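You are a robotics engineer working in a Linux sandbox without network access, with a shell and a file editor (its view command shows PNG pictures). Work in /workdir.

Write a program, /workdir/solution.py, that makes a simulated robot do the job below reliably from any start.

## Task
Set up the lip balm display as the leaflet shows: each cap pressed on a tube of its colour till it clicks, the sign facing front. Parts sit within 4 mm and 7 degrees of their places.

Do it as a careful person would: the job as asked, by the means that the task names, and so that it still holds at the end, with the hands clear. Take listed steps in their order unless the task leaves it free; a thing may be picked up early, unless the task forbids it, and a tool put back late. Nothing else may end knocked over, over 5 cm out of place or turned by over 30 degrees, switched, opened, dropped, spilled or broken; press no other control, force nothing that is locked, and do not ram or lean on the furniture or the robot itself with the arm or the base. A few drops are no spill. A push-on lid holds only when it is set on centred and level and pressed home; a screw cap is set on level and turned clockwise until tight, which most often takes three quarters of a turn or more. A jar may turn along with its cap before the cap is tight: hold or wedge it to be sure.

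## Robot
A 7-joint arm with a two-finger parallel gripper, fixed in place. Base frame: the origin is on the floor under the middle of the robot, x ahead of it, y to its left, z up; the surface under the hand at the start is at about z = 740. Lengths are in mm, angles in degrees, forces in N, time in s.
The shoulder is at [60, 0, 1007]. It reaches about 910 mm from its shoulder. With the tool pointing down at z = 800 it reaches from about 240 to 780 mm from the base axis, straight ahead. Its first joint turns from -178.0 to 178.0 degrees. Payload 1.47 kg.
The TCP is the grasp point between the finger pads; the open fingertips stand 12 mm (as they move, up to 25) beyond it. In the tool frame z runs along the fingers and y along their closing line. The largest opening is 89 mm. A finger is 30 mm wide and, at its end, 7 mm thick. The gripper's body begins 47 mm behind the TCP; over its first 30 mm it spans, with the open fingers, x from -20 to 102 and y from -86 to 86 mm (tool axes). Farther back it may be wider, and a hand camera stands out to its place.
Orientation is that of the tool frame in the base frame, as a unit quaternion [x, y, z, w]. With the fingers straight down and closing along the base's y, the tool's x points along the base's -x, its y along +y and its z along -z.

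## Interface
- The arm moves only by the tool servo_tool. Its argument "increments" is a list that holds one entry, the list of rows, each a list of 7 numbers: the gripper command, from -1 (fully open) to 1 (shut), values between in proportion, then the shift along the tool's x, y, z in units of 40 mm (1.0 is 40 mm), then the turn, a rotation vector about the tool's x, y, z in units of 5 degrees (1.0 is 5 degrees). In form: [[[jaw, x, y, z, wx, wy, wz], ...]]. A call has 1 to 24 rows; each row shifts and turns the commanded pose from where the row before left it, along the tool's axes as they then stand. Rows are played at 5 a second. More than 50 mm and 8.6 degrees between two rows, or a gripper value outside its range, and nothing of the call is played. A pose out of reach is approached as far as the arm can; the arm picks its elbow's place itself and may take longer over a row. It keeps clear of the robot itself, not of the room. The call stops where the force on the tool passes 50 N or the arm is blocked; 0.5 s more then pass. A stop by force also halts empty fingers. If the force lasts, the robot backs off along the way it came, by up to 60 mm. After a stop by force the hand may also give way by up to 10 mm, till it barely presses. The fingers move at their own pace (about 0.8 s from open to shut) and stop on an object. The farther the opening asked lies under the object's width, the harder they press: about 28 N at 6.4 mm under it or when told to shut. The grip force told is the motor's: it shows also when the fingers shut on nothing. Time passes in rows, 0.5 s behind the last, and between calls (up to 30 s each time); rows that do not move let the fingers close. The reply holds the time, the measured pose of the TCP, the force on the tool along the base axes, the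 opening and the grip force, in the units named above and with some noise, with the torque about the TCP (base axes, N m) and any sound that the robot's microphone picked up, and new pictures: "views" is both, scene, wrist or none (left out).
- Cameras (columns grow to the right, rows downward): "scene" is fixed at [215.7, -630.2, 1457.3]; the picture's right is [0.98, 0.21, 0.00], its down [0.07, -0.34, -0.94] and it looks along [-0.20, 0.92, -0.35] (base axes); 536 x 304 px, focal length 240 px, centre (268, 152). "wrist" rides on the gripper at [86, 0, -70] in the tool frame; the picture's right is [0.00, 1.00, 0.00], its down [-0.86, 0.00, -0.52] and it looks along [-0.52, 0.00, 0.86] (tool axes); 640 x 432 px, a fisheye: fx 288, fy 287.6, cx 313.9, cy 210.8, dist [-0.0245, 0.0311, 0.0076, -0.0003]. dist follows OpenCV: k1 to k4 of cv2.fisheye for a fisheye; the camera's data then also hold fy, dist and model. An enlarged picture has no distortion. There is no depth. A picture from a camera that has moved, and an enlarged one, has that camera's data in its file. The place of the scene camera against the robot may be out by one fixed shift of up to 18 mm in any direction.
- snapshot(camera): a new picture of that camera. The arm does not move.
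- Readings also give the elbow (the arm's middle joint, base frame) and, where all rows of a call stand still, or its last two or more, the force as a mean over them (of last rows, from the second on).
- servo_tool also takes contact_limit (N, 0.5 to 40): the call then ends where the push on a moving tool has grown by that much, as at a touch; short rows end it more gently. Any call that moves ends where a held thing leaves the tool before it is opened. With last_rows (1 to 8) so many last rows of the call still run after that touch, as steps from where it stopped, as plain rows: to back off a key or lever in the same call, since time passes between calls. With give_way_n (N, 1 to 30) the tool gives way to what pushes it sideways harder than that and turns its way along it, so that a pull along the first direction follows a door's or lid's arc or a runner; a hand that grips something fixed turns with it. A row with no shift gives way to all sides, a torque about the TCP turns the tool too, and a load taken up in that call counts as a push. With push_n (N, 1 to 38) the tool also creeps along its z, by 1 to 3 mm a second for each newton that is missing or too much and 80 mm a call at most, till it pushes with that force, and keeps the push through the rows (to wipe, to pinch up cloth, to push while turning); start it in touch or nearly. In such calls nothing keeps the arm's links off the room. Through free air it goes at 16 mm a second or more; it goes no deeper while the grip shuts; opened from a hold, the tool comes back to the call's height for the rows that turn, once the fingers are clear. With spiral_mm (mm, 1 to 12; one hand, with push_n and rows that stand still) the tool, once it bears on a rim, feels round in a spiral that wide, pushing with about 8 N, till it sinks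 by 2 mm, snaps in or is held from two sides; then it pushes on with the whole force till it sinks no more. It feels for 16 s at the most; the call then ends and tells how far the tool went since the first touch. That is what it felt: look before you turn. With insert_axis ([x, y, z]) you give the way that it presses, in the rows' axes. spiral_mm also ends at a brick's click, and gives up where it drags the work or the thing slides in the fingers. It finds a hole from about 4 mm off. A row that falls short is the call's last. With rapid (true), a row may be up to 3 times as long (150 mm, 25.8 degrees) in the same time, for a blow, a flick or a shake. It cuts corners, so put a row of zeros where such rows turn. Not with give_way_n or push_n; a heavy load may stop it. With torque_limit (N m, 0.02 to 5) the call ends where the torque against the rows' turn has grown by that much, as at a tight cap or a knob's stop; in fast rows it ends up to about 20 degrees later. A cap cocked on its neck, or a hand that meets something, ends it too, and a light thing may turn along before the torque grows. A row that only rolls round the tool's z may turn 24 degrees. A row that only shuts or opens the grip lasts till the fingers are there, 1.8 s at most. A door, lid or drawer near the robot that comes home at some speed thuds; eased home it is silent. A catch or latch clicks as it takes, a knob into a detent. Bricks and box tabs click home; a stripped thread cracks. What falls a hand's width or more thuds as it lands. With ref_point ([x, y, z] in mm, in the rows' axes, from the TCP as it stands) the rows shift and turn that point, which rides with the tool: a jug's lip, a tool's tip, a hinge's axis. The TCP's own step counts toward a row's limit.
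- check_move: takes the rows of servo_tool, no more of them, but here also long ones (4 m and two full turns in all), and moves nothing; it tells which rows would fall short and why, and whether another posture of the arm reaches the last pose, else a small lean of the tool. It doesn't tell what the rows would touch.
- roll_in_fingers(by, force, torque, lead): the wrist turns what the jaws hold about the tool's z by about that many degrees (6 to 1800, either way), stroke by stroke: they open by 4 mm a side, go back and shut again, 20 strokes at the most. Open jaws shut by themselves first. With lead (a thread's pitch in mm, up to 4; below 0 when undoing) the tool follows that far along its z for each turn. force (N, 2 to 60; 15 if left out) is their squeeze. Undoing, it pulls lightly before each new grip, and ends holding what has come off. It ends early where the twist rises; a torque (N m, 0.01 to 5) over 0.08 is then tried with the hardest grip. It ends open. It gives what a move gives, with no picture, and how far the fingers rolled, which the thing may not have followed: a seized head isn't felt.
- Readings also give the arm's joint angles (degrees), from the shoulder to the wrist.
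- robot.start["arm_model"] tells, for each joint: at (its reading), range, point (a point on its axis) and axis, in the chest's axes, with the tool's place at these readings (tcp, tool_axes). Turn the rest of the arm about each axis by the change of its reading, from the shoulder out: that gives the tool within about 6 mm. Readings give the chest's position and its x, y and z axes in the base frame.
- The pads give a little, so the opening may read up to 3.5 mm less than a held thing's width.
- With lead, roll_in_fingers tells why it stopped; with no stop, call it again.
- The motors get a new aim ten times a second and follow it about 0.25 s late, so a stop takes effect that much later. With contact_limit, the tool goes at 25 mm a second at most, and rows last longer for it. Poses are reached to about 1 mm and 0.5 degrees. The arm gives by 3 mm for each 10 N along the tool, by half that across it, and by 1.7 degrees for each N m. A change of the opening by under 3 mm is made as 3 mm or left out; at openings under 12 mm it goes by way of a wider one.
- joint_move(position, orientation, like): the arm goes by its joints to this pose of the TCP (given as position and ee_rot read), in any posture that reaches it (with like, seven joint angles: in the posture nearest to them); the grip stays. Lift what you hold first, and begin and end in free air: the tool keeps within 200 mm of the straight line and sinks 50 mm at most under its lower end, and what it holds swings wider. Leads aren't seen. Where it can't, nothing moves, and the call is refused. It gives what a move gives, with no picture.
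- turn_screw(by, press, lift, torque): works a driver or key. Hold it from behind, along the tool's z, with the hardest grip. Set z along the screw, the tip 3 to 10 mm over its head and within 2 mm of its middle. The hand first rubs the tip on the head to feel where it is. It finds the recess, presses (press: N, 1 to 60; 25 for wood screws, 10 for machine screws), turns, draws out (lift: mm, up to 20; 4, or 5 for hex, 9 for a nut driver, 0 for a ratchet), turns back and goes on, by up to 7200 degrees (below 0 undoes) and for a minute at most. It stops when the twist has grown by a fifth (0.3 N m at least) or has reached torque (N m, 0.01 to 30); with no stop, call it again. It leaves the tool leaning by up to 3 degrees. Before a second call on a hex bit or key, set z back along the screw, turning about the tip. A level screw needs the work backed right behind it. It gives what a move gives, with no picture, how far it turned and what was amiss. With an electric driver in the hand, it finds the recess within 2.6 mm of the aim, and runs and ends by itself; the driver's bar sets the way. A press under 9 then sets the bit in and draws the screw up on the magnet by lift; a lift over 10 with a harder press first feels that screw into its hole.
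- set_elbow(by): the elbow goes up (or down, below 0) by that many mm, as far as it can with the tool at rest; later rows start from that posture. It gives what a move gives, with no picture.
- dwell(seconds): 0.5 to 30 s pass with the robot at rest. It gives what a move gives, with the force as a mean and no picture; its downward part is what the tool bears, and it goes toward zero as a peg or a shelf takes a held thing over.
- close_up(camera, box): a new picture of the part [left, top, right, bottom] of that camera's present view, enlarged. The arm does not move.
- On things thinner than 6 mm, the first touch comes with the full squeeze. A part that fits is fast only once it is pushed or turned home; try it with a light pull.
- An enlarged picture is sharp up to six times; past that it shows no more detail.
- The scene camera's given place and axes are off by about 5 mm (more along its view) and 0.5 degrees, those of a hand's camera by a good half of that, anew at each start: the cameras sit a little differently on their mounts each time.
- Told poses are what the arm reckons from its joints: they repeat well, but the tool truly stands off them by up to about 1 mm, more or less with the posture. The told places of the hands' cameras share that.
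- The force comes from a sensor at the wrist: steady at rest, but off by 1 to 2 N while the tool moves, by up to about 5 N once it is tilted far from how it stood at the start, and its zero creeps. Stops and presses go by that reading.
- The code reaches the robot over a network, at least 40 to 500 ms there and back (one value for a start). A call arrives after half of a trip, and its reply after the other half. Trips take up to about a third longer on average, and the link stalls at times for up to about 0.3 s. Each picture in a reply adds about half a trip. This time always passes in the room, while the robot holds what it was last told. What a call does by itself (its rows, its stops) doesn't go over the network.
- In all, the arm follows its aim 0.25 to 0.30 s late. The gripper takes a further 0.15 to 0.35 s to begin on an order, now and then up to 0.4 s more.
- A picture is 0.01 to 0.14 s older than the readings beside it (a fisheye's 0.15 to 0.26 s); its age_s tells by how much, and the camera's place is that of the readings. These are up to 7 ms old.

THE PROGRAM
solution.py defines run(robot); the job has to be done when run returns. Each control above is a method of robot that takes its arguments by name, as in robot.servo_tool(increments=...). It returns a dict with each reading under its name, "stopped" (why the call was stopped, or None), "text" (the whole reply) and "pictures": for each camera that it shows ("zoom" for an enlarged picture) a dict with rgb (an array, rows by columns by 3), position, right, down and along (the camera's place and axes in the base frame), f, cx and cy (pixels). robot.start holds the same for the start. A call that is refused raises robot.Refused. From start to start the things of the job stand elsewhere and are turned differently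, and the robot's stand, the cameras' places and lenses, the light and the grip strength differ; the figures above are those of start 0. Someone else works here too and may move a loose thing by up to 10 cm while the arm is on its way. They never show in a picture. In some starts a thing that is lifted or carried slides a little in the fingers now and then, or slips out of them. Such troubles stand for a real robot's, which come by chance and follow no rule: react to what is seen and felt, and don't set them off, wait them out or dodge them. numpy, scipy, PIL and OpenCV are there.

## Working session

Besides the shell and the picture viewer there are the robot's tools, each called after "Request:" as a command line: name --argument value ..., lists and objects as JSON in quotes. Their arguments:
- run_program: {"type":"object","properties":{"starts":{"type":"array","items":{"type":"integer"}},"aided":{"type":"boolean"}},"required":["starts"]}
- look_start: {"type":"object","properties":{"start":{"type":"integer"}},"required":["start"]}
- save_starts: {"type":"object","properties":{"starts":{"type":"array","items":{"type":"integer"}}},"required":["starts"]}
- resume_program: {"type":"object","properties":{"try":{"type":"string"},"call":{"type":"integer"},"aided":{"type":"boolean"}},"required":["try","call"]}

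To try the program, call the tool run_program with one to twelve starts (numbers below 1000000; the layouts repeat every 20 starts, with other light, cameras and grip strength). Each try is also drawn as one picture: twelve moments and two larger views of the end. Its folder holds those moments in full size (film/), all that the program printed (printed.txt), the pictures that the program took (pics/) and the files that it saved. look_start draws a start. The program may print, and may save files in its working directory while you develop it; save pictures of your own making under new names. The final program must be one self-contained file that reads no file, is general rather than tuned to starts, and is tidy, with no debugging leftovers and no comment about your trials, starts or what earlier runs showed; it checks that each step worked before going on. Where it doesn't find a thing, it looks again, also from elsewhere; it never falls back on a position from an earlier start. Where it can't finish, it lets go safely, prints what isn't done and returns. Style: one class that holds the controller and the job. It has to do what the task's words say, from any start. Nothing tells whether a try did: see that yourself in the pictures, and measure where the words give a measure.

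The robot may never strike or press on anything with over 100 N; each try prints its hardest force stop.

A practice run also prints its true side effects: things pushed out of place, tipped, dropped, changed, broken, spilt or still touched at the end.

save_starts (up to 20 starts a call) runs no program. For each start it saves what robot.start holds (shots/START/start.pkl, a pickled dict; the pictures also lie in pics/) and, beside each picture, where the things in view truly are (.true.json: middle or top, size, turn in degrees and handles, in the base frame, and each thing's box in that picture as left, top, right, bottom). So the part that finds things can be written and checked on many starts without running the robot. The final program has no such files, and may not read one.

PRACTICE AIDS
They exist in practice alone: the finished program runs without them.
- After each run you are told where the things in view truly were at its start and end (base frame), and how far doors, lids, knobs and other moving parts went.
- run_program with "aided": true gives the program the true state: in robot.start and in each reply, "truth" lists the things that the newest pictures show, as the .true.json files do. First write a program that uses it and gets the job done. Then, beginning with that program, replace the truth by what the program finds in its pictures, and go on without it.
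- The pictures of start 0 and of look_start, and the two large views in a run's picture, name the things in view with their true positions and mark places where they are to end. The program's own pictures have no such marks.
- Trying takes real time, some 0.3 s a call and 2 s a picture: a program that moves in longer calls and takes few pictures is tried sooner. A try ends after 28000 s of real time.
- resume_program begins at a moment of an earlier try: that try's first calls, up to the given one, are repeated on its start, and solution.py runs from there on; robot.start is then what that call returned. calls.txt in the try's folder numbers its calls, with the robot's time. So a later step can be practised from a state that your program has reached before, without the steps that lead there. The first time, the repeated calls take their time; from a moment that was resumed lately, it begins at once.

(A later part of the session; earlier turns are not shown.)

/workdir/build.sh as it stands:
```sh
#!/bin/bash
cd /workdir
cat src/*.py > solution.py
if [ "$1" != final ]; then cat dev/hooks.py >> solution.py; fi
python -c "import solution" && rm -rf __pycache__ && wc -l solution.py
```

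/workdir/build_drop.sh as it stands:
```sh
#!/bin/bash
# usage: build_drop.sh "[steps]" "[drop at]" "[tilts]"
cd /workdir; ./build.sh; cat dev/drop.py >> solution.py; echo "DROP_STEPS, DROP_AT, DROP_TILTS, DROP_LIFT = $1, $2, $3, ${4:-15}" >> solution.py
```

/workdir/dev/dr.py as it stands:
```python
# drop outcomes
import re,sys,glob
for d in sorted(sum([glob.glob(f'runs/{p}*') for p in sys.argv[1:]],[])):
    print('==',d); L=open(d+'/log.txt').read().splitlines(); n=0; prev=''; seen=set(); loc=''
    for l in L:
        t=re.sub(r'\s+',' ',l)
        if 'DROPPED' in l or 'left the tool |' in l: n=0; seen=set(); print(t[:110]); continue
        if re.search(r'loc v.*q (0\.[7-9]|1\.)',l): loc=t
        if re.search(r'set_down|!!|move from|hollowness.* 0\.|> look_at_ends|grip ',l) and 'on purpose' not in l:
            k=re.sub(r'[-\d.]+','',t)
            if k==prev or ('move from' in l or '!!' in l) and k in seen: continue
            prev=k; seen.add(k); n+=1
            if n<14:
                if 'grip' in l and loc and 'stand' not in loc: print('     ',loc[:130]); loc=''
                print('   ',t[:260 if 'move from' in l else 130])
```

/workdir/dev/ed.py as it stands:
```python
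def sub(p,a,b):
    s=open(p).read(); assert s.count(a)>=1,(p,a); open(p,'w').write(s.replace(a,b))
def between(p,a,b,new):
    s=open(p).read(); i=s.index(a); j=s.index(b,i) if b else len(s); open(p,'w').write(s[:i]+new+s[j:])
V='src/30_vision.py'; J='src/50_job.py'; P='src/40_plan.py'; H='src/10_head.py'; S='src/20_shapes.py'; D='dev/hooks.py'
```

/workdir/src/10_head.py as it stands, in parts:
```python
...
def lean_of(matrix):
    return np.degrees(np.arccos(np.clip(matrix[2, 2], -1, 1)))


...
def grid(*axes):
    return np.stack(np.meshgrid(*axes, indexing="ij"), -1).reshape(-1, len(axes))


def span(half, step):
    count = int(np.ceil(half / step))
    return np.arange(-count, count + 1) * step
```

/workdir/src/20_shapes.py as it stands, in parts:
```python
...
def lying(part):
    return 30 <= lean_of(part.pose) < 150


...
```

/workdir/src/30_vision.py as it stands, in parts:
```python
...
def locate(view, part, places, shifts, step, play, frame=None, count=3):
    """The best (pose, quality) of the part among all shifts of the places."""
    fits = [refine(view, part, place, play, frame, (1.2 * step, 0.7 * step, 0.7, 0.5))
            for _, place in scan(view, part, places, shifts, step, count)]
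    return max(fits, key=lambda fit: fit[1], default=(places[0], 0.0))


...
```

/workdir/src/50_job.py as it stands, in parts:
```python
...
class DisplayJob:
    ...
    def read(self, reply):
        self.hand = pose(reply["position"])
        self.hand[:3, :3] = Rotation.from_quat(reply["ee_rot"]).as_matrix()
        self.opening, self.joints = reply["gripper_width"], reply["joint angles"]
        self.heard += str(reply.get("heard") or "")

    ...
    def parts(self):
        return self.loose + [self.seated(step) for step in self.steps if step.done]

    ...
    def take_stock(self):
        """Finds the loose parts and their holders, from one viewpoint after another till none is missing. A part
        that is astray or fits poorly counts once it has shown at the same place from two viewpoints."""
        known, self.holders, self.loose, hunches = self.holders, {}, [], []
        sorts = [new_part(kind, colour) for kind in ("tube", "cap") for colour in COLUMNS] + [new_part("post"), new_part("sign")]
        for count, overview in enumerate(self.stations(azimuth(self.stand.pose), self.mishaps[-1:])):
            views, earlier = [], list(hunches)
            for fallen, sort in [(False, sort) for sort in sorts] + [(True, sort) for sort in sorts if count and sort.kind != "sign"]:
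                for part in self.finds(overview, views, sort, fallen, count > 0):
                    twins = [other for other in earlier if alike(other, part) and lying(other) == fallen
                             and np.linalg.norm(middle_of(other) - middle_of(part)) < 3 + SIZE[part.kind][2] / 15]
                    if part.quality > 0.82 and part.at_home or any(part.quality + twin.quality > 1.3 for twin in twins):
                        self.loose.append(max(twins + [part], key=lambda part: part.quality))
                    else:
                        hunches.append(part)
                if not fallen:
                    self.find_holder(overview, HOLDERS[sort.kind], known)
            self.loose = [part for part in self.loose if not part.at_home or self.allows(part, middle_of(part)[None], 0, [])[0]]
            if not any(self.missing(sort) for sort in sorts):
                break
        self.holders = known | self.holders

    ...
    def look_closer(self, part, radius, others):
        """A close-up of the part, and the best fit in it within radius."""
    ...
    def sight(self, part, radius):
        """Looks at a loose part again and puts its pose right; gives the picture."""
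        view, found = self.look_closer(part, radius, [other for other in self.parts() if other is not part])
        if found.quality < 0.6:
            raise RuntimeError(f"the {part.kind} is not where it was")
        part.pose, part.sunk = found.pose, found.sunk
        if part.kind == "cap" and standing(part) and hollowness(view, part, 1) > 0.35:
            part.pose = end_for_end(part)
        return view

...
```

View /workdir/dev/out.png

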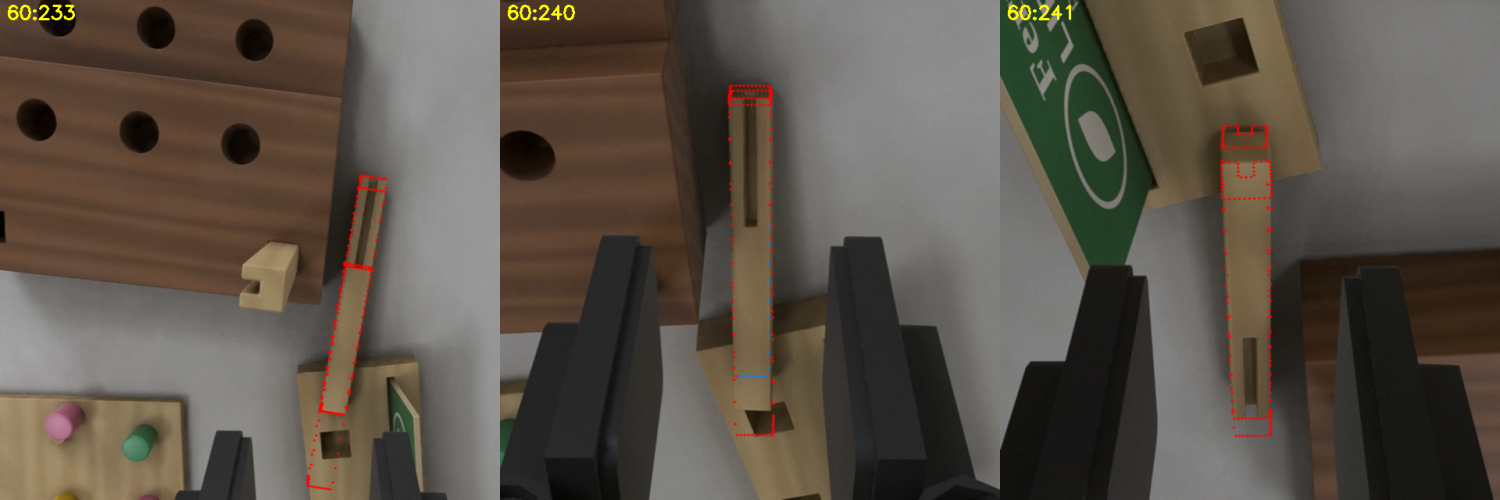

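```bash
cd /workdir && python - <<'E'
exec(open('dev/ed.py').read())
sub(J,'''        view, found = self.look_closer(part, radius, [other for other in self.parts() if other is not part])
        if found.quality < 0.6:
''','''        view, found = self.look_closer(part, radius, [other for other in self.parts() if other is not part])
        if lying(part) and abs(lean_of(part.pose) - 90) > 4:   # its slope doesn't show from every side
            place, quality = locate(view, part, [part.pose], grid(span(4, 1), span(4, 1), [0]), 1, (2, 2, 0.5, 1, 1, 1))
            if quality > found.quality - 0.1:
                found.pose, found.quality = place, quality
        if found.quality < 0.6:
''')
sub(J,"if part.quality > 0.82 and part.at_home or any(","if part.quality > (0.82 if part.at_home else 0.95) or any(")
E
./build_drop.sh "[12,13]" "[12]" "[0]"
```

```text
1561 solution.py
```

Request:
run_program --starts '[60,61]' --aided true

```text
start 60: the program ran to its end; ended at 429 s after 215 calls; force stops 0; side effects: none; picture: runs/029_start60/film.png
truly, at the start (base frame, mm): display stand middle [365.0, 326.0, 766.0], turned -143.0 degrees; mint lip balm middle [205.0, 370.0, 776.0], turned -90.0 degrees; rose lip balm middle [140.0, 349.0, 776.0], turned -65.0 degrees; honey lip balm middle [190.0, 436.0, 776.0], turned -40.0 degrees; mint lip balm middle [180.0, 326.0, 776.0], turned -15.0 degrees; rose lip balm middle [230.0, 413.0, 776.0], turned 10.0 degrees; honey lip balm middle [165.0, 392.0, 776.0], turned 35.0 degrees; sign post middle [543.0, 265.0, 806.0], turned -42.0 degrees; sign post middle [588.0, 225.0, 806.0], turned -132.0 degrees; display sign middle [590.0, 272.0, 781.0], turned -42.0 degrees; balm cap middle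 [385.0, 122.0, 757.0], turned 131.0 degrees; balm cap middle [490.0, 154.0, 757.0], turned 131.0 degrees; balm cap middle [452.0, 121.0, 757.0], turned 131.0 degrees; balm cap middle [420.0, 170.0, 757.0], turned -45.0 degrees; balm cap middle [400.0, 91.0, 757.0], turned 29.0 degrees; pouring block middle [185.0, 381.0, 750.0], turned -30.0 degrees
truly, at the end (base frame, mm): display stand middle [365.0, 326.0, 766.0], turned -143.0 degrees; mint lip balm middle [205.0, 370.0, 776.0], turned -90.0 degrees; rose lip balm middle [140.0, 349.0, 776.0], turned -65.0 degrees; honey lip balm middle [190.0, 436.0, 776.0], turned -40.0 degrees; mint lip balm middle [180.0, 326.0, 776.0], turned -15.0 degrees; rose lip balm middle [230.0, 413.0, 776.0], turned 10.0 degrees; honey lip balm middle [165.0, 392.0, 776.0], turned 35.0 degrees; sign post middle [449.0, 327.0, 824.0], turned -143.0 degrees; sign post middle [340.0, 245.0, 824.0], turned 37.0 degrees; display sign middle [590.0, 272.0, 781.0], turned -42.0 degrees; balm cap middle [385.0, 122.0, 757.0], turned 131.0 degrees; balm cap middle [490.0, 154.0, 757.0], turned 131.0 degrees; balm cap middle [452.0, 121.0, 757.0], turned 131.0 degrees; balm cap middle [460.0, 188.0, 757.0], turned 131.0 degrees; balm cap middle [420.0, 170.0, 757.0], turned -45.0 degrees; cap board middle [437.0, 138.0, 746.0], turned -49.0 degrees
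left post: dropped on purpose

start 61: the program ran to its end; ended at 465 s after 243 calls; force stops 0; side effects: none; picture: runs/029_start61/film.png
truly, at the start (base frame, mm): display stand middle [489.0, -182.0, 766.0], turned 66.0 degrees; mint lip balm middle [523.0, 14.0, 776.0], turned -173.0 degrees; rose lip balm middle [495.0, 76.0, 776.0], turned -148.0 degrees; honey lip balm middle [587.0, 37.0, 776.0], turned -123.0 degrees; mint lip balm middle [477.0, 33.0, 776.0], turned -98.0 degrees; rose lip balm middle [570.0, -6.0, 776.0], turned -73.0 degrees; honey lip balm middle [541.0, 56.0, 776.0], turned -48.0 degrees; sign post middle [514.0, -381.0, 806.0], turned -76.0 degrees; sign post middle [528.0, -440.0, 806.0], turned -166.0 degrees; display sign middle [556.0, -402.0, 781.0], turned -76.0 degrees; balm cap middle [323.0, -354.0, 757.0], turned 81.0 degrees; balm cap middle [430.0, -410.0, 757.0], turned 62.0 degrees; balm cap middle [366.0, -407.0, 757.0], turned 81.0 degrees; balm cap middle [422.0, -370.0, 757.0], turned 81.0 degrees; balm cap middle [373.0, -362.0, 757.0], turned 81.0 degrees; balm cap middle [316.0, -400.0, 757.0], turned 81.0 degrees
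truly, at the end (base frame, mm): display stand middle [489.0, -182.0, 766.0], turned 66.0 degrees; mint lip balm middle [523.0, 14.0, 776.0], turned -173.0 degrees; rose lip balm middle [495.0, 76.0, 776.0], turned -148.0 degrees; honey lip balm middle [587.0, 37.0, 776.0], turned -123.0 degrees; mint lip balm middle [477.0, 33.0, 776.0], turned -98.0 degrees; rose lip balm middle [570.0, -6.0, 776.0], turned -73.0 degrees; honey lip balm middle [541.0, 56.0, 776.0], turned -48.0 degrees; sign post middle [416.0, -223.0, 824.0], turned 66.0 degrees; sign post middle [471.0, -99.0, 824.0], turned -114.0 degrees; display sign middle [556.0, -402.0, 781.0], turned -76.0 degrees; balm cap middle [323.0, -354.0, 757.0], turned 81.0 degrees; balm cap middle [430.0, -410.0, 757.0], turned 62.0 degrees; balm cap middle [366.0, -407.0, 757.0], turned 81.0 degrees; balm cap middle [422.0, -370.0, 757.0], turned 81.0 degrees; balm cap middle [373.0, -362.0, 757.0], turned 81.0 degrees; balm cap middle [316.0, -400.0, 757.0], turned 81.0 degrees
left post: dropped on purpose
left post: the post is not in the fingers
```

```bash
cd /workdir && python dev/dr.py 029; ./build_drop.sh "[0,1,2,3,4,5]" "[0,2,3,5]" "[0]"
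```

```text
== runs/029_start60
[ 68.4] DROPPED post [509.8 287.3 783.5] yaw -78.4 lean 0.3
    [ 228.2] > look_at_ends post call 116
    [ 235.5] hollowness v76 0 0.16
      [ 242.7] loc v77 post [455.4 388.5 746.2] yaw -37.8 lean 80.7 q 0.77 err [-0.5 1.6 -1.6] tilt 100 yaw 138.0
    [ 242.7] grip none
    [ 242.7] grip [501. 317. 782.] roll -87 pitch 0*0 open 25.0 cost 1 strain 10.3
      [ 250.2] loc v78 post [522.5 283.6 766.8] yaw -36.9 lean 98.4 q 0.71 err [ 0.4 0.8 -0.3] tilt 100 yaw 138.0
    [ 250.2] grip none
    [ 250.2] grip [508. 306. 787.] roll 92 pitch 20*1 open 25.0 cost 1 strain 11.1
    [ 267.7] set_down 24 strain 1.2 [212.5 290.4 765.9] yaw 139.2 lean 98.7 roll -64 pitch 20*1
    [ 302.0] > look_at_ends post call 149
    [ 307.7] hollowness v82 0 0.13
      [ 314.4] loc v83 post [208.9 294. 746.7] yaw -50.7 lean 86.4 q 0.76 err [-0.6 0.5 3.6] tilt 90 yaw 122.0
    [ 314.4] grip [219. 278. 772.] roll 118 pitch 25*1 open 25.0 cost 0.0 strain 2.4
    [ 331.0] set_down 40 strain 3.3 [ 95.3 418.1 740. ] yaw -114.8 lean 0.0 roll 19 pitch 65*-1
      [ 323.8] loc v85 post [276.3 189.2 747. ] yaw 121.1 lean 90.0 q 0.92 err [-0.3 0.9 0. ] tilt 90 yaw 122.0
    [ 355.6] grip [ 95. 418. 861.] roll 20 pitch 0*0 open 25.0 cost 0.0 strain 0.0
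== runs/029_start61
[ 76.0] DROPPED post [ 416.7 -223.5 812.3] yaw 66.2 lean 0.1
    [ 190.5] > look_at_ends post call 109
    [ 198.0] hollowness v72 0 0.14
      [ 203.2] loc v73 post [ 322.5 -211.4 747. ] yaw 119.1 lean 90.0 q 0.79 err [0.4 0.4 0. ] tilt 90 yaw 7.0
    [ 203.2] grip [ 335. -226. 772.] roll 10 pitch 25*1 open 25.0 cost 0.0 strain 1.5
    [ 216.9] set_down 58 strain 3.3 [385. 75. 740.] yaw -127.0 lean 0.0 roll -37 pitch 65*-1
[ 219.2] call 123 {} p [334.7, -227.4, 845.9] F [0.6, 0.3, -0.1] w 0.0 q7 40.0 | row 3: the held thing left th
    [ 228.5] !! the post is not in the fingers
    [ 351.6] > look_at_ends post call 186
    [ 354.7] hollowness v122 0 0.07
      [ 359.7] loc v123 post [ 399.3 -303.6 747. ] yaw -35.3 lean 90.0 q 0.77 err [ 0.2 0.2 -0. ] tilt 90 yaw -51.0
    [ 359.7] grip [ 333. -221. 772.] roll 12 pitch 25*1 open 25.0 cost 0.0 strain 1.6
    [ 377.1] set_down 57 strain 3.3 [384.9 74.4 740. ] yaw -127.1 lean 0.0 roll -37 pitch 65*-1
      [ 369.1] loc v125 post [ 399.5 -303.3 747. ] yaw -52.0 lean 90.0 q 0.88 err [ 0.4 0.4 -0. ] tilt 90 yaw -51.0
    [ 400.9] grip [385. 74. 861.] roll -40 pitch 0*0 open 25.0 cost 0.0 strain 0.1
1561 solution.py
```

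Request:
run_program --starts '[65,66,67,68]' --aided true

```text
start 65: the program ran to its end; ended at 339 s after 185 calls; force stops 0; side effects: balm tube is still touched; picture: runs/030_start65/film.png
truly, at the start (base frame, mm): display stand middle [474.0, 286.0, 766.0], turned 64.0 degrees; mint lip balm middle [380.0, 439.0, 776.0], turned -120.0 degrees; rose lip balm middle [314.0, 454.0, 776.0], turned -95.0 degrees; honey lip balm middle [400.0, 504.0, 776.0], turned -70.0 degrees; mint lip balm middle [337.0, 414.0, 776.0], turned -45.0 degrees; rose lip balm middle [423.0, 464.0, 776.0], turned -20.0 degrees; honey lip balm middle [357.0, 479.0, 776.0], turned 5.0 degrees; sign post middle [679.0, 248.0, 806.0], turned -44.0 degrees; sign post middle [723.0, 206.0, 806.0], turned -134.0 degrees; display sign middle [726.0, 253.0, 781.0], turned -44.0 degrees; balm cap middle [509.0, 75.0, 757.0], turned 122.0 degrees; balm cap middle [618.0, 89.0, 757.0], turned 122.0 degrees; balm cap middle [576.0, 63.0, 757.0], turned 122.0 degrees; balm cap middle [594.0, 128.0, 757.0], turned 122.0 degrees; balm cap middle [538.0, 111.0, 757.0], turned -65.0 degrees; balm cap middle [517.0, 37.0, 757.0], turned 142.0 degrees
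truly, at the end (base frame, mm): display stand middle [474.0, 286.0, 766.0], turned 64.0 degrees; mint lip balm middle [380.0, 439.0, 776.0], turned -120.0 degrees; rose lip balm middle [314.0, 454.0, 776.0], turned -95.0 degrees; honey lip balm middle [400.0, 504.0, 776.0], turned -70.0 degrees; mint lip balm middle [368.0, 346.0, 1066.0], turned 89.0 degrees; rose lip balm middle [423.0, 464.0, 776.0], turned -20.0 degrees; honey lip balm middle [357.0, 479.0, 776.0], turned 5.0 degrees; sign post middle [679.0, 248.0, 806.0], turned -44.0 degrees; sign post middle [723.0, 206.0, 806.0], turned -134.0 degrees; display sign middle [726.0, 253.0, 781.0], turned -44.0 degrees; balm cap middle [509.0, 75.0, 757.0], turned 122.0 degrees; balm cap middle [618.0, 89.0, 757.0], turned 122.0 degrees; balm cap middle [576.0, 63.0, 757.0], turned 122.0 degrees; balm cap middle [594.0, 128.0, 757.0], turned 122.0 degrees; balm cap middle [538.0, 111.0, 757.0], turned -65.0 degrees; balm cap middle [517.0, 37.0, 757.0], turned 142.0 degrees
mint tube of the back row: dropped on purpose
mint tube of the back row: something is in the way
mint tube of the back row: it found no way there; nothing moved
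mint tube of the back row: it found no way there; nothing moved
mint tube of the back row: it found no way there; nothing moved
mint tube of the back row: it found no way there; nothing moved
FAILED mint tube of the back row
withdrawing: it found no way there; nothing moved
withdrawing: it found no way there; nothing moved
withdrawing: it found no way there; nothing moved
withdrawing: it found no way there; nothing moved
withdrawing: it found no way there; nothing moved
withdrawing: it found no way there; nothing moved

start 66: the program ran to its end; ended at 1340 s after 855 calls; force stops 0; side effects: none; picture: runs/030_start66/film.png
truly, at the start (base frame, mm): display stand middle [354.0, -92.0, 766.0], turned -177.0 degrees; mint lip balm middle [366.0, 87.0, 776.0], turned -142.0 degrees; rose lip balm middle [310.0, 126.0, 776.0], turned -117.0 degrees; honey lip balm middle [410.0, 140.0, 776.0], turned -92.0 degrees; mint lip balm middle [317.0, 80.0, 776.0], turned -67.0 degrees; rose lip balm middle [416.0, 94.0, 776.0], turned -42.0 degrees; honey lip balm middle [360.0, 133.0, 776.0], turned -17.0 degrees; sign post middle [485.0, -270.0, 806.0], turned -87.0 degrees; sign post middle [489.0, -330.0, 806.0], turned -177.0 degrees; display sign middle [523.0, -298.0, 781.0], turned -87.0 degrees; balm cap middle [289.0, -220.0, 757.0], turned 74.0 degrees; balm cap middle [372.0, -292.0, 757.0], turned 74.0 degrees; balm cap middle [324.0, -278.0, 757.0], turned 74.0 degrees; balm cap middle [385.0, -248.0, 757.0], turned 74.0 degrees; balm cap middle [355.0, -223.0, 757.0], turned -73.0 degrees; balm cap middle [276.0, -264.0, 757.0], turned 74.0 degrees
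truly, at the end (base frame, mm): display stand middle [354.0, -92.0, 766.0], turned -177.0 degrees; mint lip balm middle [366.0, 87.0, 776.0], turned -142.0 degrees; rose lip balm middle [354.0, -94.0, 803.0], turned -159.0 degrees; honey lip balm middle [410.0, 140.0, 776.0], turned -92.0 degrees; mint lip balm middle [399.0, -92.0, 803.0], turned -10.0 degrees; rose lip balm middle [416.0, 94.0, 776.0], turned -42.0 degrees; honey lip balm middle [310.0, -97.0, 803.0], turned 173.0 degrees; sign post middle [485.0, -270.0, 806.0], turned -87.0 degrees; sign post middle [489.0, -330.0, 806.0], turned -177.0 degrees; display sign middle [523.0, -298.0, 781.0], turned -87.0 degrees; balm cap middle [352.0, -193.0, 748.0], turned -59.0 degrees; balm cap middle [372.0, -292.0, 757.0], turned 74.0 degrees; balm cap middle [310.0, -97.0, 830.0], turned 112.0 degrees; balm cap middle [399.0, -92.0, 830.0], turned 128.0 degrees; balm cap middle [354.0, -94.0, 830.0], turned -6.0 degrees; balm cap middle [358.0, -172.0, 749.0], turned 53.0 degrees
mint tube of the back row: dropped on purpose
mint tube of the back row: a move fell short (out of reach)
honey tube of the back row: dropped on purpose
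honey tube of the back row: a move fell short (out of reach)
mint cap of the back row: dropped on purpose
mint cap of the back row: the cap can't be gripped for its place
mint cap of the back row: the cap can't be gripped for its place
honey cap of the back row: dropped on purpose
honey cap of the back row: the cap can't be gripped for its place
honey cap of the back row: the cap can't be gripped for its place

start 67: the program ran to its end; ended at 1600 s after 721 calls; force stops 0; side effects: none; picture: runs/030_start67/film.png
truly, at the start (base frame, mm): display stand middle [437.0, -236.0, 766.0], turned 8.0 degrees; mint lip balm middle [311.0, -90.0, 776.0], turned -161.0 degrees; rose lip balm middle [270.0, -35.0, 776.0], turned -136.0 degrees; honey lip balm middle [369.0, -54.0, 776.0], turned -111.0 degrees; mint lip balm middle [262.0, -80.0, 776.0], turned -86.0 degrees; rose lip balm middle [360.0, -99.0, 776.0], turned -61.0 degrees; honey lip balm middle [319.0, -45.0, 776.0], turned -36.0 degrees; sign post middle [475.0, -411.0, 806.0], turned -87.0 degrees; sign post middle [478.0, -470.0, 806.0], turned -177.0 degrees; display sign middle [513.0, -439.0, 781.0], turned -87.0 degrees; balm cap middle [262.0, -346.0, 757.0], turned 106.0 degrees; balm cap middle [354.0, -405.0, 757.0], turned 94.0 degrees; balm cap middle [304.0, -409.0, 757.0], turned 94.0 degrees; balm cap middle [351.0, -360.0, 757.0], turned 94.0 degrees; balm cap middle [301.0, -363.0, 757.0], turned 94.0 degrees; balm cap middle [254.0, -412.0, 757.0], turned 94.0 degrees
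truly, at the end (base frame, mm): display stand middle [437.0, -236.0, 766.0], turned 8.0 degrees; mint lip balm middle [311.0, -90.0, 776.0], turned -161.0 degrees; rose lip balm middle [437.0, -234.0, 803.0], turned -142.0 degrees; honey lip balm middle [369.0, -54.0, 776.0], turned -111.0 degrees; mint lip balm middle [393.0, -241.0, 803.0], turned -53.0 degrees; rose lip balm middle [361.0, -103.0, 777.0], turned -64.0 degrees; honey lip balm middle [482.0, -228.0, 803.0], turned -86.0 degrees; sign post middle [475.0, -411.0, 806.0], turned -87.0 degrees; sign post middle [478.0, -470.0, 806.0], turned -177.0 degrees; display sign middle [513.0, -439.0, 781.0], turned -87.0 degrees; balm cap middle [302.0, -262.0, 749.0], turned -65.0 degrees; balm cap middle [354.0, -405.0, 757.0], turned 94.0 degrees; balm cap middle [304.0, -409.0, 757.0], turned 94.0 degrees; balm cap middle [393.0, -241.0, 830.0], turned 123.0 degrees; balm cap middle [437.0, -234.0, 830.0], turned 148.0 degrees; balm cap middle [482.0, -228.0, 830.0], turned -144.0 degrees
mint tube of the back row: dropped on purpose
honey tube of the back row: dropped on purpose
mint cap of the back row: dropped on purpose
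mint cap of the back row: it found no way there; nothing moved
mint cap of the back row: it found no way there; nothing moved
honey cap of the back row: dropped on purpose
honey cap of the back row: a move fell short (stopped in row 4: the arm was blocked (arm near the robot's body); the commanded pose is now the measured one)

start 68: the program ran to its end; ended at 1049 s after 529 calls; force stops 0; side effects: none; picture: runs/030_start68/film.png
truly, at the start (base frame, mm): display stand middle [420.0, 242.0, 766.0], turned -108.0 degrees; mint lip balm middle [307.0, 390.0, 776.0], turned -79.0 degrees; rose lip balm middle [247.0, 358.0, 776.0], turned -54.0 degrees; honey lip balm middle [279.0, 452.0, 776.0], turned -29.0 degrees; mint lip balm middle [290.0, 343.0, 776.0], turned -4.0 degrees; rose lip balm middle [323.0, 438.0, 776.0], turned 21.0 degrees; honey lip balm middle [263.0, 405.0, 776.0], turned 46.0 degrees; sign post middle [620.0, 205.0, 806.0], turned -46.0 degrees; sign post middle [661.0, 162.0, 806.0], turned -136.0 degrees; display sign middle [667.0, 209.0, 781.0], turned -46.0 degrees; balm cap middle [477.0, 82.0, 757.0], turned 138.0 degrees; balm cap middle [578.0, 126.0, 757.0], turned 138.0 degrees; balm cap middle [544.0, 89.0, 757.0], turned 138.0 degrees; balm cap middle [544.0, 157.0, 757.0], turned 138.0 degrees; balm cap middle [510.0, 120.0, 757.0], turned 138.0 degrees; balm cap middle [511.0, 52.0, 757.0], turned 138.0 degrees
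truly, at the end (base frame, mm): display stand middle [420.0, 242.0, 766.0], turned -108.0 degrees; mint lip balm middle [436.0, 284.0, 803.0], turned -25.0 degrees; rose lip balm middle [422.0, 241.0, 803.0], turned -55.0 degrees; honey lip balm middle [279.0, 452.0, 776.0], turned -29.0 degrees; mint lip balm middle [197.0, 273.0, 748.0], turned 83.0 degrees; rose lip balm middle [323.0, 438.0, 776.0], turned 21.0 degrees; honey lip balm middle [409.0, 198.0, 803.0], turned -25.0 degrees; sign post middle [620.0, 205.0, 806.0], turned -46.0 degrees; sign post middle [661.0, 162.0, 806.0], turned -136.0 degrees; display sign middle [667.0, 209.0, 781.0], turned -46.0 degrees; balm cap middle [436.0, 284.0, 830.0], turned -70.0 degrees; balm cap middle [578.0, 126.0, 757.0], turned 138.0 degrees; balm cap middle [544.0, 89.0, 757.0], turned 138.0 degrees; balm cap middle [544.0, 157.0, 757.0], turned 138.0 degrees; balm cap middle [422.0, 241.0, 830.0], turned -177.0 degrees; balm cap middle [409.0, 198.0, 831.0], turned -174.0 degrees
mint tube of the back row: dropped on purpose
mint tube of the back row: a move fell short (out of reach)
mint tube of the back row: something is in the way
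mint tube of the back row: the stand is not where it was
honey tube of the back row: dropped on purpose
mint cap of the back row: dropped on purpose
honey cap of the back row: dropped on purpose
```

```bash
cd /workdir && python dev/dr.py 030 | cut -c1-330
```

```text
== runs/030_start65
[ 121.1] DROPPED tube [406.2 313. 807. ] yaw -51.1 lean 0.4
      [ 201.8] loc v75 sign [725.4 251.5 746. ] yaw -43.8 lean 4.3 q 0.98 err [ 1. 0.6 -0.1] tilt 4 yaw -44.0
    [ 213.1] grip none
    [ 213.1] grip [362. 336. 763.] roll -122 pitch 0*0 open 70.5 cost 2.0 strain 1.2
      [ 222.4] loc v78 tube mint [367.5 367.7 747.7] yaw -99.6 lean 90.0 q 0.89 err [ 0.3 -0.2 -0.3] tilt 90 yaw -10.0
    [ 222.4] grip none
    [ 222.4] grip [362. 337. 763.] roll -122 pitch 0*0 open 70.5 cost 2.0 strain 1.4
    [ 235.4] set_down 45 strain 0.0 [410.1 107.4 747.6] yaw 112.0 lean 90.0 roll 0 pitch 0*-1
      [ 226.1] loc v79 tube mint [367.4 367.5 747.7] yaw -99.7 lean 90.0 q 0.93 err [ 0.2 -0.3 -0.3] tilt 90 yaw -10.0
    [ 269.5] grip [384. 171. 768.] roll -84 pitch 0*0 open 25.0 cost 1 strain 0.4
    [ 290.8] set_down 72 strain 4.6 [368.4 346.4 740. ] yaw 8.3 lean 0.0 roll 42 pitch 90*1
    [ 310.8] !! something is in the way
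== runs/030_start66
[ 71.4] DROPPED tube [350.6 11.1 786.8] yaw -37.9 lean 0.1
      [ 107.6] loc v48 tube mint [336.6 52.4 747.7] yaw -81.5 lean 90.0 q 0.99 err [ 1.2 0.5 -0.3] tilt 90 yaw -171.0
    [ 118.1] grip [344. 2. 768.] roll 82 pitch 0*0 open 25.0 cost 1 strain 4.3
    [ 130.2] set_down 18 strain 4.7 [ 190.6 -271.7 740. ] yaw -4.3 lean 0.0 roll -63 pitch 90*1
      [ 123.3] loc v57 tube mint [336.3 53.9 747.6] yaw -80.9 lean 90.0 q 0.81 err [ 1.2 2. -0.4] tilt 90 yaw -171.0
    [ 134.9] move from [344.2 3.5 912.4] yaw -80.7 lean 179.9 to [ 170.9 -270.2 936.1] yaw -4.3 lean 90.0 at [ 274.9 -105.9 921.9] yaw -50.2 lean 143.6 over -546 [54.3, -115.5, -36.1, 181.3, -76.4, 118.5, 86.6] [-80.0, -248.0, 919.0] time_s: 134.9 position: [274.9
    [ 134.9] !! a move fell short (out of reach)
    [ 152.9] set_down 6 strain 0.3 [ 212.4 -249.4 747.6] yaw -134.3 lean 90.0 roll 67 pitch 0*-1
      [ 215.0] loc v87 tube mint [ 211.6 -249.9 747.7] yaw 45.9 lean 90.0 q 0.81 err [ 0.9 -0.3 -0.3] tilt 90 yaw 136.0
    [ 231.4] grip [ 180. -282. 770.] roll 67 pitch 10*-1 open 25.0 cost 0.0 strain 0.8
    [ 244.6] set_down 18 strain 4.2 [ 235.6 -301.7 740. ] yaw 0.2 lean 0.0 roll -63 pitch 80*1
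      [ 237.4] loc v92 tube mint [ 212.1 -249.9 747.7] yaw 45.6 lean 90.0 q 0.94 err [ 1.2 -0.2 -0.3] tilt 90 yaw 136.0
    [ 270.1] grip [ 236. -302. 800.] roll 0 pitch 0*0 open 25.0 cost 0.0 strain 0.0
[ 352.0] DROPPED tube [317.8 -57.8 805. ] yaw -84.6 lean 0.0
      [ 416.7] loc v136 tube honey [358.4 -11.7 747.7] yaw 26.4 lean 90.0 q 0.86 err [ 0.4 0.2 -0.3] tilt 90 yaw 117.0
    [ 429.4] grip [420. 18. 767.] roll -24 pitch 0*0 open 25.0 cost 1 strain 5.6
    [ 443.8] set_down 18 strain 4.7 [ 193.1 -271.7 740. ] yaw -3.9 lean 0.0 roll -63 pitch 90*1
      [ 436.6] loc v143 tube honey [358.6 -11.8 747.7] yaw -153.5 lean 90.0 q 0.99 err [ 0.5 0.2 -0.3] tilt 90 yaw 117.0
    [ 465.1] grip [ 193. -272. 800.] roll -0 pitch 0*0 open 25.0 cost 0.0 strain 0.0
    [ 469.7] move from [ 173.7 -270. 933. ] yaw 176.2 lean 90.0 to [ 193.1 -271.7 909.7] yaw -63.9 lean 180.0 at [ 180.7 -270.1 925.1] yaw -26.0 lean 122.4 over -519 [-114.8, -50.2, 14.0, 176.5, 77.1, 70.2, -121.1] [151.9, 168.9, 1233.9] time_s: 469.7 position: [1
    [ 469.7] !! a move fell short (out of reach)
      [ 510.8] loc v170 post [ 489.4 -330.9 744. ] yaw -177.6 lean 0.0 q 0.74 err [ 0.4 -0.9 0.5] tilt 0 yaw -177.0
    [ 510.8] grip [ 192. -271. 800.] roll 0 pitch 0*0 open 25.0 cost 0.0 strain 0.0
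[ 561.3] DROPPED cap [ 344.4 -155.6 815. ] yaw 17.6 lean 0.3
    [ 623.9] > look_at_ends cap call 416
    [ 626.8] hollowness v211 0 0.57
      [ 633.4] loc v212 cap mint [ 345.5 -197.3 748. ] yaw 30.9 lean 90.0 q 0.88 err [0.2 0.4 0. ] tilt 90 yaw -59.0
    [ 633.4] grip none
    [ 647.2] > look_at_ends cap call 427
    [ 652.2] hollowness v216 0 0.73
      [ 660.7] loc v217 cap mint [ 360.6 -187.5 748.1] yaw -148.9 lean 90.0 q 0.98 err [-0.1 0.8 0.1] tilt 90 yaw -59.0
    [ 660.7] grip none
    [ 674.8] > look_at_ends cap call 439
    [ 679.7] hollowness v221 0 0.72
      [ 688.2] loc v222 cap mint [ 360.5 -187.6 748.1] yaw -149.0 lean 90.0 q 0.98 err [-0.2 0.7 0.1] tilt 90 yaw -59.0
    [ 688.2] grip none
    [ 702.2] > look_at_ends cap call 451
    [ 707.2] hollowness v226 0 0.73
      [ 715.6] loc v227 cap mint [ 360.5 -187.7 748.1] yaw -149.0 lean 90.0 q 0.98 err [-0.2 0.6 0.1] tilt 90 yaw -59.0
    [ 715.6] grip none
      [ 719.7] loc v228 cap mint [ 360.4 -187.8 748.1] yaw 30.5 lean 90.0 q 0.96 err [-0.3 0.6 0.1] tilt 90 yaw -59.0
    [ 719.7] !! the cap can't be gripped for its place
[1007.2] DROPPED cap [ 309.3 -107.4 853.5] yaw 31.2 lean 0.4
      [1049.2] loc v343 cap honey [ 359. -171.4 740. ] yaw 0.0 lean 0.0 q 0.90 err [1. 0.6 0. ] tilt 180 yaw 53.0
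    [1049.2] grip none
    [1052.8] hollowness v344 1 0.14
      [1052.8] loc v344 cap honey [ 359.1 -170.7 740. ] yaw -0.0 lean 0.0 q 1.00 err [1.1 1.3 0. ] tilt 180 yaw 53.0
    [1052.8] grip none
    [1068.3] hollowness v347 1 0.17
      [1068.3] loc v347 cap honey [ 358.5 -170.3 740. ] yaw -0.3 lean 0.0 q 1.00 err [0.5 1.7 0. ] tilt 180 yaw 53.0
    [1068.3] grip none
    [1072.0] hollowness v348 1 0.16
      [1072.0] loc v348 cap honey [ 358.7 -170.6 740. ] yaw -0.3 lean 0.0 q 1.00 err [0.7 1.4 0. ] tilt 180 yaw 53.0
    [1072.0] grip none
    [1087.2] hollowness v351 1 0.14
      [1087.2] loc v351 cap honey [ 358.9 -170.4 740. ] yaw -0.4 lean 0.0 q 1.00 err [0.9 1.6 0. ] tilt 180 yaw 53.0
    [1087.2] grip none
    [1090.6] hollowness v352 1 0.16
      [1090.6] loc v352 cap honey [ 358.8 -170.5 740. ] yaw -0.4 lean 0.0 q 1.00 err [0.8 1.5 0. ] tilt 180 yaw 53.0
    [1090.6] grip none
    [1105.7] hollowness v355 1 0.16
      [1105.7] loc v355 cap honey [ 359. -170.7 740. ] yaw -0.4 lean 0.0 q 1.00 err [1. 1.3 0. ] tilt 180 yaw 53.0
    [1105.7] grip none
== runs/030_start67
[ 99.9] DROPPED tube [ 392.3 -240.9 811.3] yaw 53.6 lean 0.2
      [ 160.9] loc v54 tube mint [ 353.8 -192.2 792. ] yaw -0.2 lean 0.0 q 0.95 err [-0.2 -0.2 0.2] tilt 0 yaw -46.0
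    [ 160.9] grip [ 354. -192. 852.] roll -3 pitch 0*0 open 25.0 cost 0.0 strain 0.0
[ 252.8] DROPPED tube [ 401.4 -136.3 812.3] yaw 41.5 lean 0.1
    [ 504.8] set_down 72 strain 4.6 [558.4 -86.3 740. ] yaw -49.8 lean 0.0 roll 41 pitch 90*1
      [ 495.5] loc v144 tube honey [353.2 -70.4 767.7] yaw 143.8 lean 90.0 q 0.96 err [ 0.4 -0.9 -0.3] tilt 90 yaw -127.0
    [ 525.8] grip [558. -86. 800.] roll -5 pitch 0*0 open 25.0 cost 0.0 strain 0.0
[ 588.6] DROPPED cap [ 375.1 -257.7 847. ] yaw 44.7 lean 0.2
      [ 802.9] loc v214 tube rose [366.8 -86.1 746. ] yaw -117.4 lean 41.3 q 0.71 err [-5.9 -0.1 -7.5] tilt 11 yaw -64.0
    [ 802.9] grip [ 302. -263. 770.] roll 93 pitch 0*0 open 25.0 cost 0.0 strain 0.5
[1167.5] DROPPED cap [ 452.9 -252.8 855.9] yaw 46.6 lean 0.3
      [1332.4] loc v356 tube rose [ 361.5 -385.6 792.3] yaw 71.8 lean 140.3 q 0.77 err [ -37.7 -163.5 -34.7] tilt 0 yaw -53.0
    [1355.3] move from [ 370.3 46.8 1152.4] yaw -6.3 lean 166.6 to [ 373.8 102. 1080. ] yaw 18.0 lean 152.0 at [ 371.4 65.7 1129.1] yaw 0.9 lean 164.9 over -251 [-75.4, -65.3, 34.2, 123.7, 49.8, 110.5, -40.7] [26.1, 247.9, 1169.0] time_s: 1355.3 position: [371.4, 
    [1355.3] !! a move fell short (stopped in row 4: the arm was blocked (arm near the robot's body); the commanded pose is now the me
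      [1539.3] loc v430 tube rose [366.9 -86.4 745.7] yaw -120.3 lean 41.2 q 0.72 err [-5.9 -0.2 -7.8] tilt 11 yaw -64.0
    [1539.3] grip [ 404. -294. 801.] roll 34 pitch 0*0 open 25.0 cost 0.0 strain 4.3
== runs/030_start68
[ 77.7] DROPPED tube [399.8 298.3 804.3] yaw 42.1 lean 0.2
      [ 139.8] loc v41 tube mint [325.8 323.6 747.7] yaw 72.9 lean 90.0 q 0.78 err [ 1.9 -2.5 -0.3] tilt 90 yaw 159.0
    [ 159.8] grip none
    [ 159.8] grip [345. 350. 763.] roll 72 pitch 0*0 open 70.5 cost 4.0 strain 1.3
      [ 163.0] loc v49 tube mint [322.3 324.9 747.7] yaw 69.1 lean 90.0 q 0.80 err [ 0.5 -1.9 -0.3] tilt 90 yaw 159.0
    [ 163.0] grip none
    [ 163.0] grip [345. 350. 763.] roll 72 pitch 0*0 open 70.5 cost 4.0 strain 1.2
    [ 176.7] set_down 38 strain 0.0 [369.2 46.1 747.6] yaw 104.2 lean 90.0 roll 0 pitch 0*1
      [ 166.8] loc v50 tube mint [321.4 326.6 747.7] yaw 68.6 lean 90.0 q 0.94 err [-0.2 -0.3 -0.3] tilt 90 yaw 159.0
    [ 208.2] grip [352. 113. 768.] roll -83 pitch 0*0 open 25.0 cost 1 strain 0.4
    [ 228.7] set_down 72 strain 4.6 [151.5 391.4 740. ] yaw 36.8 lean 0.0 roll 42 pitch 90*1
      [ 220.2] loc v54 tube mint [370.4 45.3 747.7] yaw -75.7 lean 90.0 q 0.96 err [ 0.7 -1.4 -0.3] tilt 90 yaw -166.0
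    [ 235.6] move from [353.4 111.7 912.2] yaw 104.3 lean 180.0 to [135.8 379.6 954. ] yaw -143.2 lean 90.0 at [240.7 254.1 935. ] yaw 68.5 lean 133.0 over -543 [85.3, -105.3, -75.3, 181.0, -89.4, 60.2, 19.5] [87.0, -289.0, 942.0] time_s: 235.6 position: [240.7, 2
    [ 235.6] !! a move fell short (out of reach)
    [ 258.1] set_down 36 strain 0.2 [217.7 248.7 747.7] yaw -46.7 lean 90.0 roll -64 pitch 0*1
      [ 304.4] loc v73 tube mint [218.3 248.5 747.7] yaw 133.2 lean 90.0 q 0.97 err [ 0.9 -0.7 -0.3] tilt 90 yaw -137.0
    [ 318.7] grip [188. 281. 770.] roll -68 pitch 10*-1 open 25.0 cost 0.0 strain 0.8
    [ 342.4] set_down 72 strain 4.2 [151.2 376.4 740. ] yaw 16.4 lean 0.0 roll 63 pitch 80*1
    [ 360.1] !! something is in the way
[ 561.1] DROPPED tube [309.4 338.1 782.8] yaw -6.0 lean 0.1
      [ 628.7] loc v148 tube mint [167.3 275.3 747.7] yaw 173.1 lean 90.0 q 0.90 err [ 1.3 -1.5 -0.4] tilt 90 yaw 83.0
    [ 646.8] grip [307. 343. 791.] roll -71 pitch 48*1 open 25.0 cost 0.0 strain 10.7
    [ 672.6] set_down 61 strain 2.1 [436.6 -28.5 740. ] yaw 175.7 lean 0.0 roll 0 pitch 42*-1
      [ 664.0] loc v156 tube honey [275.1 385.7 767.7] yaw -55.1 lean 90.0 q 1.00 err [-0. -0.9 -0.3] tilt 90 yaw 35.0
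    [ 699.3] grip [437. -29. 800.] roll -0 pitch 0*0 open 25.0 cost 0.0 strain 0.0
[ 752.3] DROPPED cap [438.6 270.6 852.5] yaw 39.7 lean 0.3
[ 938.1] DROPPED cap [464. 119.3 804.5] yaw 16.0 lean 0.6
```

```bash
cd /workdir && grep -n -B8 -A14 "something is in the way" runs/030_start65/log.txt | head -60 | cut -c1-260; grep -n -B6 -A2 "something is in the way" runs/030_start68/log.txt | head -20| cut -c1-260; tail -30 runs/030_start65/calls.txt | cut -c1-250
```

```text
238-[ 277.7]       loc v82 tube mint [417.1 109.9 747.7] yaw -68.0 lean 90.0 q 0.92 err [-0.6 -1.1 -0.3] tilt 90 yaw -158.0
239-[ 277.7]       grip [396. 163. 767.] roll -86 pitch 0*0 open 25.0 cost 1 strain 0.4
240-[ 282.3]       loc v83 tube mint [417.3 109.8 747.7] yaw -67.9 lean 90.0 q 0.90 err [-0.5 -1.3 -0.3] tilt 90 yaw -158.0
241-[ 287.5]       call 148 {'contact_limit': 5.0} p [396.1, 162.8, 767.7] F [-0.1, 0.0, 0.2] w 25.2 q7 -88.4 |  | 
242-[ 290.8]     set_down 72 strain 4.6 [368.4 346.4 740. ] yaw 8.3 lean 0.0 roll 42 pitch 90*1
243-[ 306.5]     call 154 {'contact_limit': 5.0} p [348.8, 343.4, 835.0] F [-0.2, 0.9, -1.2] w 15.1 q7 14.1 |  | 
244-[ 307.7]     call 155 {'contact_limit': 5.0} p [348.8, 343.4, 835.2] F [-0.3, 1.2, -1.4] w 15.1 q7 14.1 |  | 
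245-[ 310.8]     call 156 {'contact_limit': 3} p [348.6, 343.3, 834.2] F [-0.1, 1.1, -1.3] w 15.1 q7 14.2 |  | 
246:[ 310.8]     !! something is in the way
247:[ 310.8]   !! something is in the way
248-[ 310.8] > get_clear call 156
249-[ 314.7]   > unwind call 157
250-[ 316.6] > get_clear call 158
251-[ 318.1]   > unwind call 159
252-[ 319.2] > get_clear call 160
253-[ 320.7]   > unwind call 161
254-[ 321.8] > get_clear call 162
255-[ 323.3]   > unwind call 163
256-[ 324.5] > withdraw  call 164
257-[ 324.5]   > put_down call 164
258-[ 324.5]     > free_spots call 164
259-[ 324.5]       > unwind call 164
260-[ 326.0] > get_clear call 165
261-[ 327.4]   > unwind call 166
396-[ 333.9]       loc v80 tube mint [217.6 248.4 747.7] yaw -46.7 lean 90.0 q 0.94 err [ 0.1 -0.9 -0.3] tilt 90 yaw -137.0
397-[ 339.0]       call 171 {'contact_limit': 5.0} p [186.7, 280.7, 769.7] F [0.1, 0.2, -0.1] w 24.8 q7 -48.1 |  | 
398-[ 342.4]     set_down 72 strain 4.2 [151.2 376.4 740. ] yaw 16.4 lean 0.0 roll 63 pitch 80*1
399-[ 356.0]     call 177 {'contact_limit': 5.0} p [132.3, 366.9, 919.2] F [0.2, -1.7, 0.6] w 15.2 q7 150.7 |  | 
400-[ 357.1]     call 178 {'contact_limit': 5.0} p [132.2, 366.9, 919.3] F [0.2, -1.6, 0.8] w 15.2 q7 150.7 |  | 
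401-[ 360.1]     call 179 {'contact_limit': 3} p [132.2, 366.9, 919.3] F [0.2, -1.7, 0.7] w 15.2 q7 150.7 |  | 
402:[ 360.1]     !! something is in the way
403:[ 360.1]   !! something is in the way
404-[ 360.1] > get_clear call 179
405-[ 363.9]   > unwind call 180
146 282.6 s close_up
147 284.4 s servo_tool
148 287.5 s servo_tool
149 289.4 s servo_tool
150 290.8 s servo_tool
151 293.2 s servo_tool
152 299.7 s servo_tool
153 301.1 s servo_tool
154 306.5 s servo_tool
155 307.7 s servo_tool
156 310.8 s servo_tool
157 314.7 s servo_tool
158 316.6 s servo_tool
159 318.1 s servo_tool
160 319.2 s servo_tool
161 320.7 s servo_tool
162 321.8 s servo_tool
163 323.3 s servo_tool
164 324.5 s servo_tool
165 326.0 s servo_tool
166 327.4 s servo_tool
167 328.5 s servo_tool
168 330.0 s servo_tool
169 331.1 s servo_tool
170 332.6 s servo_tool
171 333.6 s servo_tool
172 335.2 s servo_tool
173 336.3 s servo_tool
174 337.7 s servo_tool
175 338.9 s servo_tool
```

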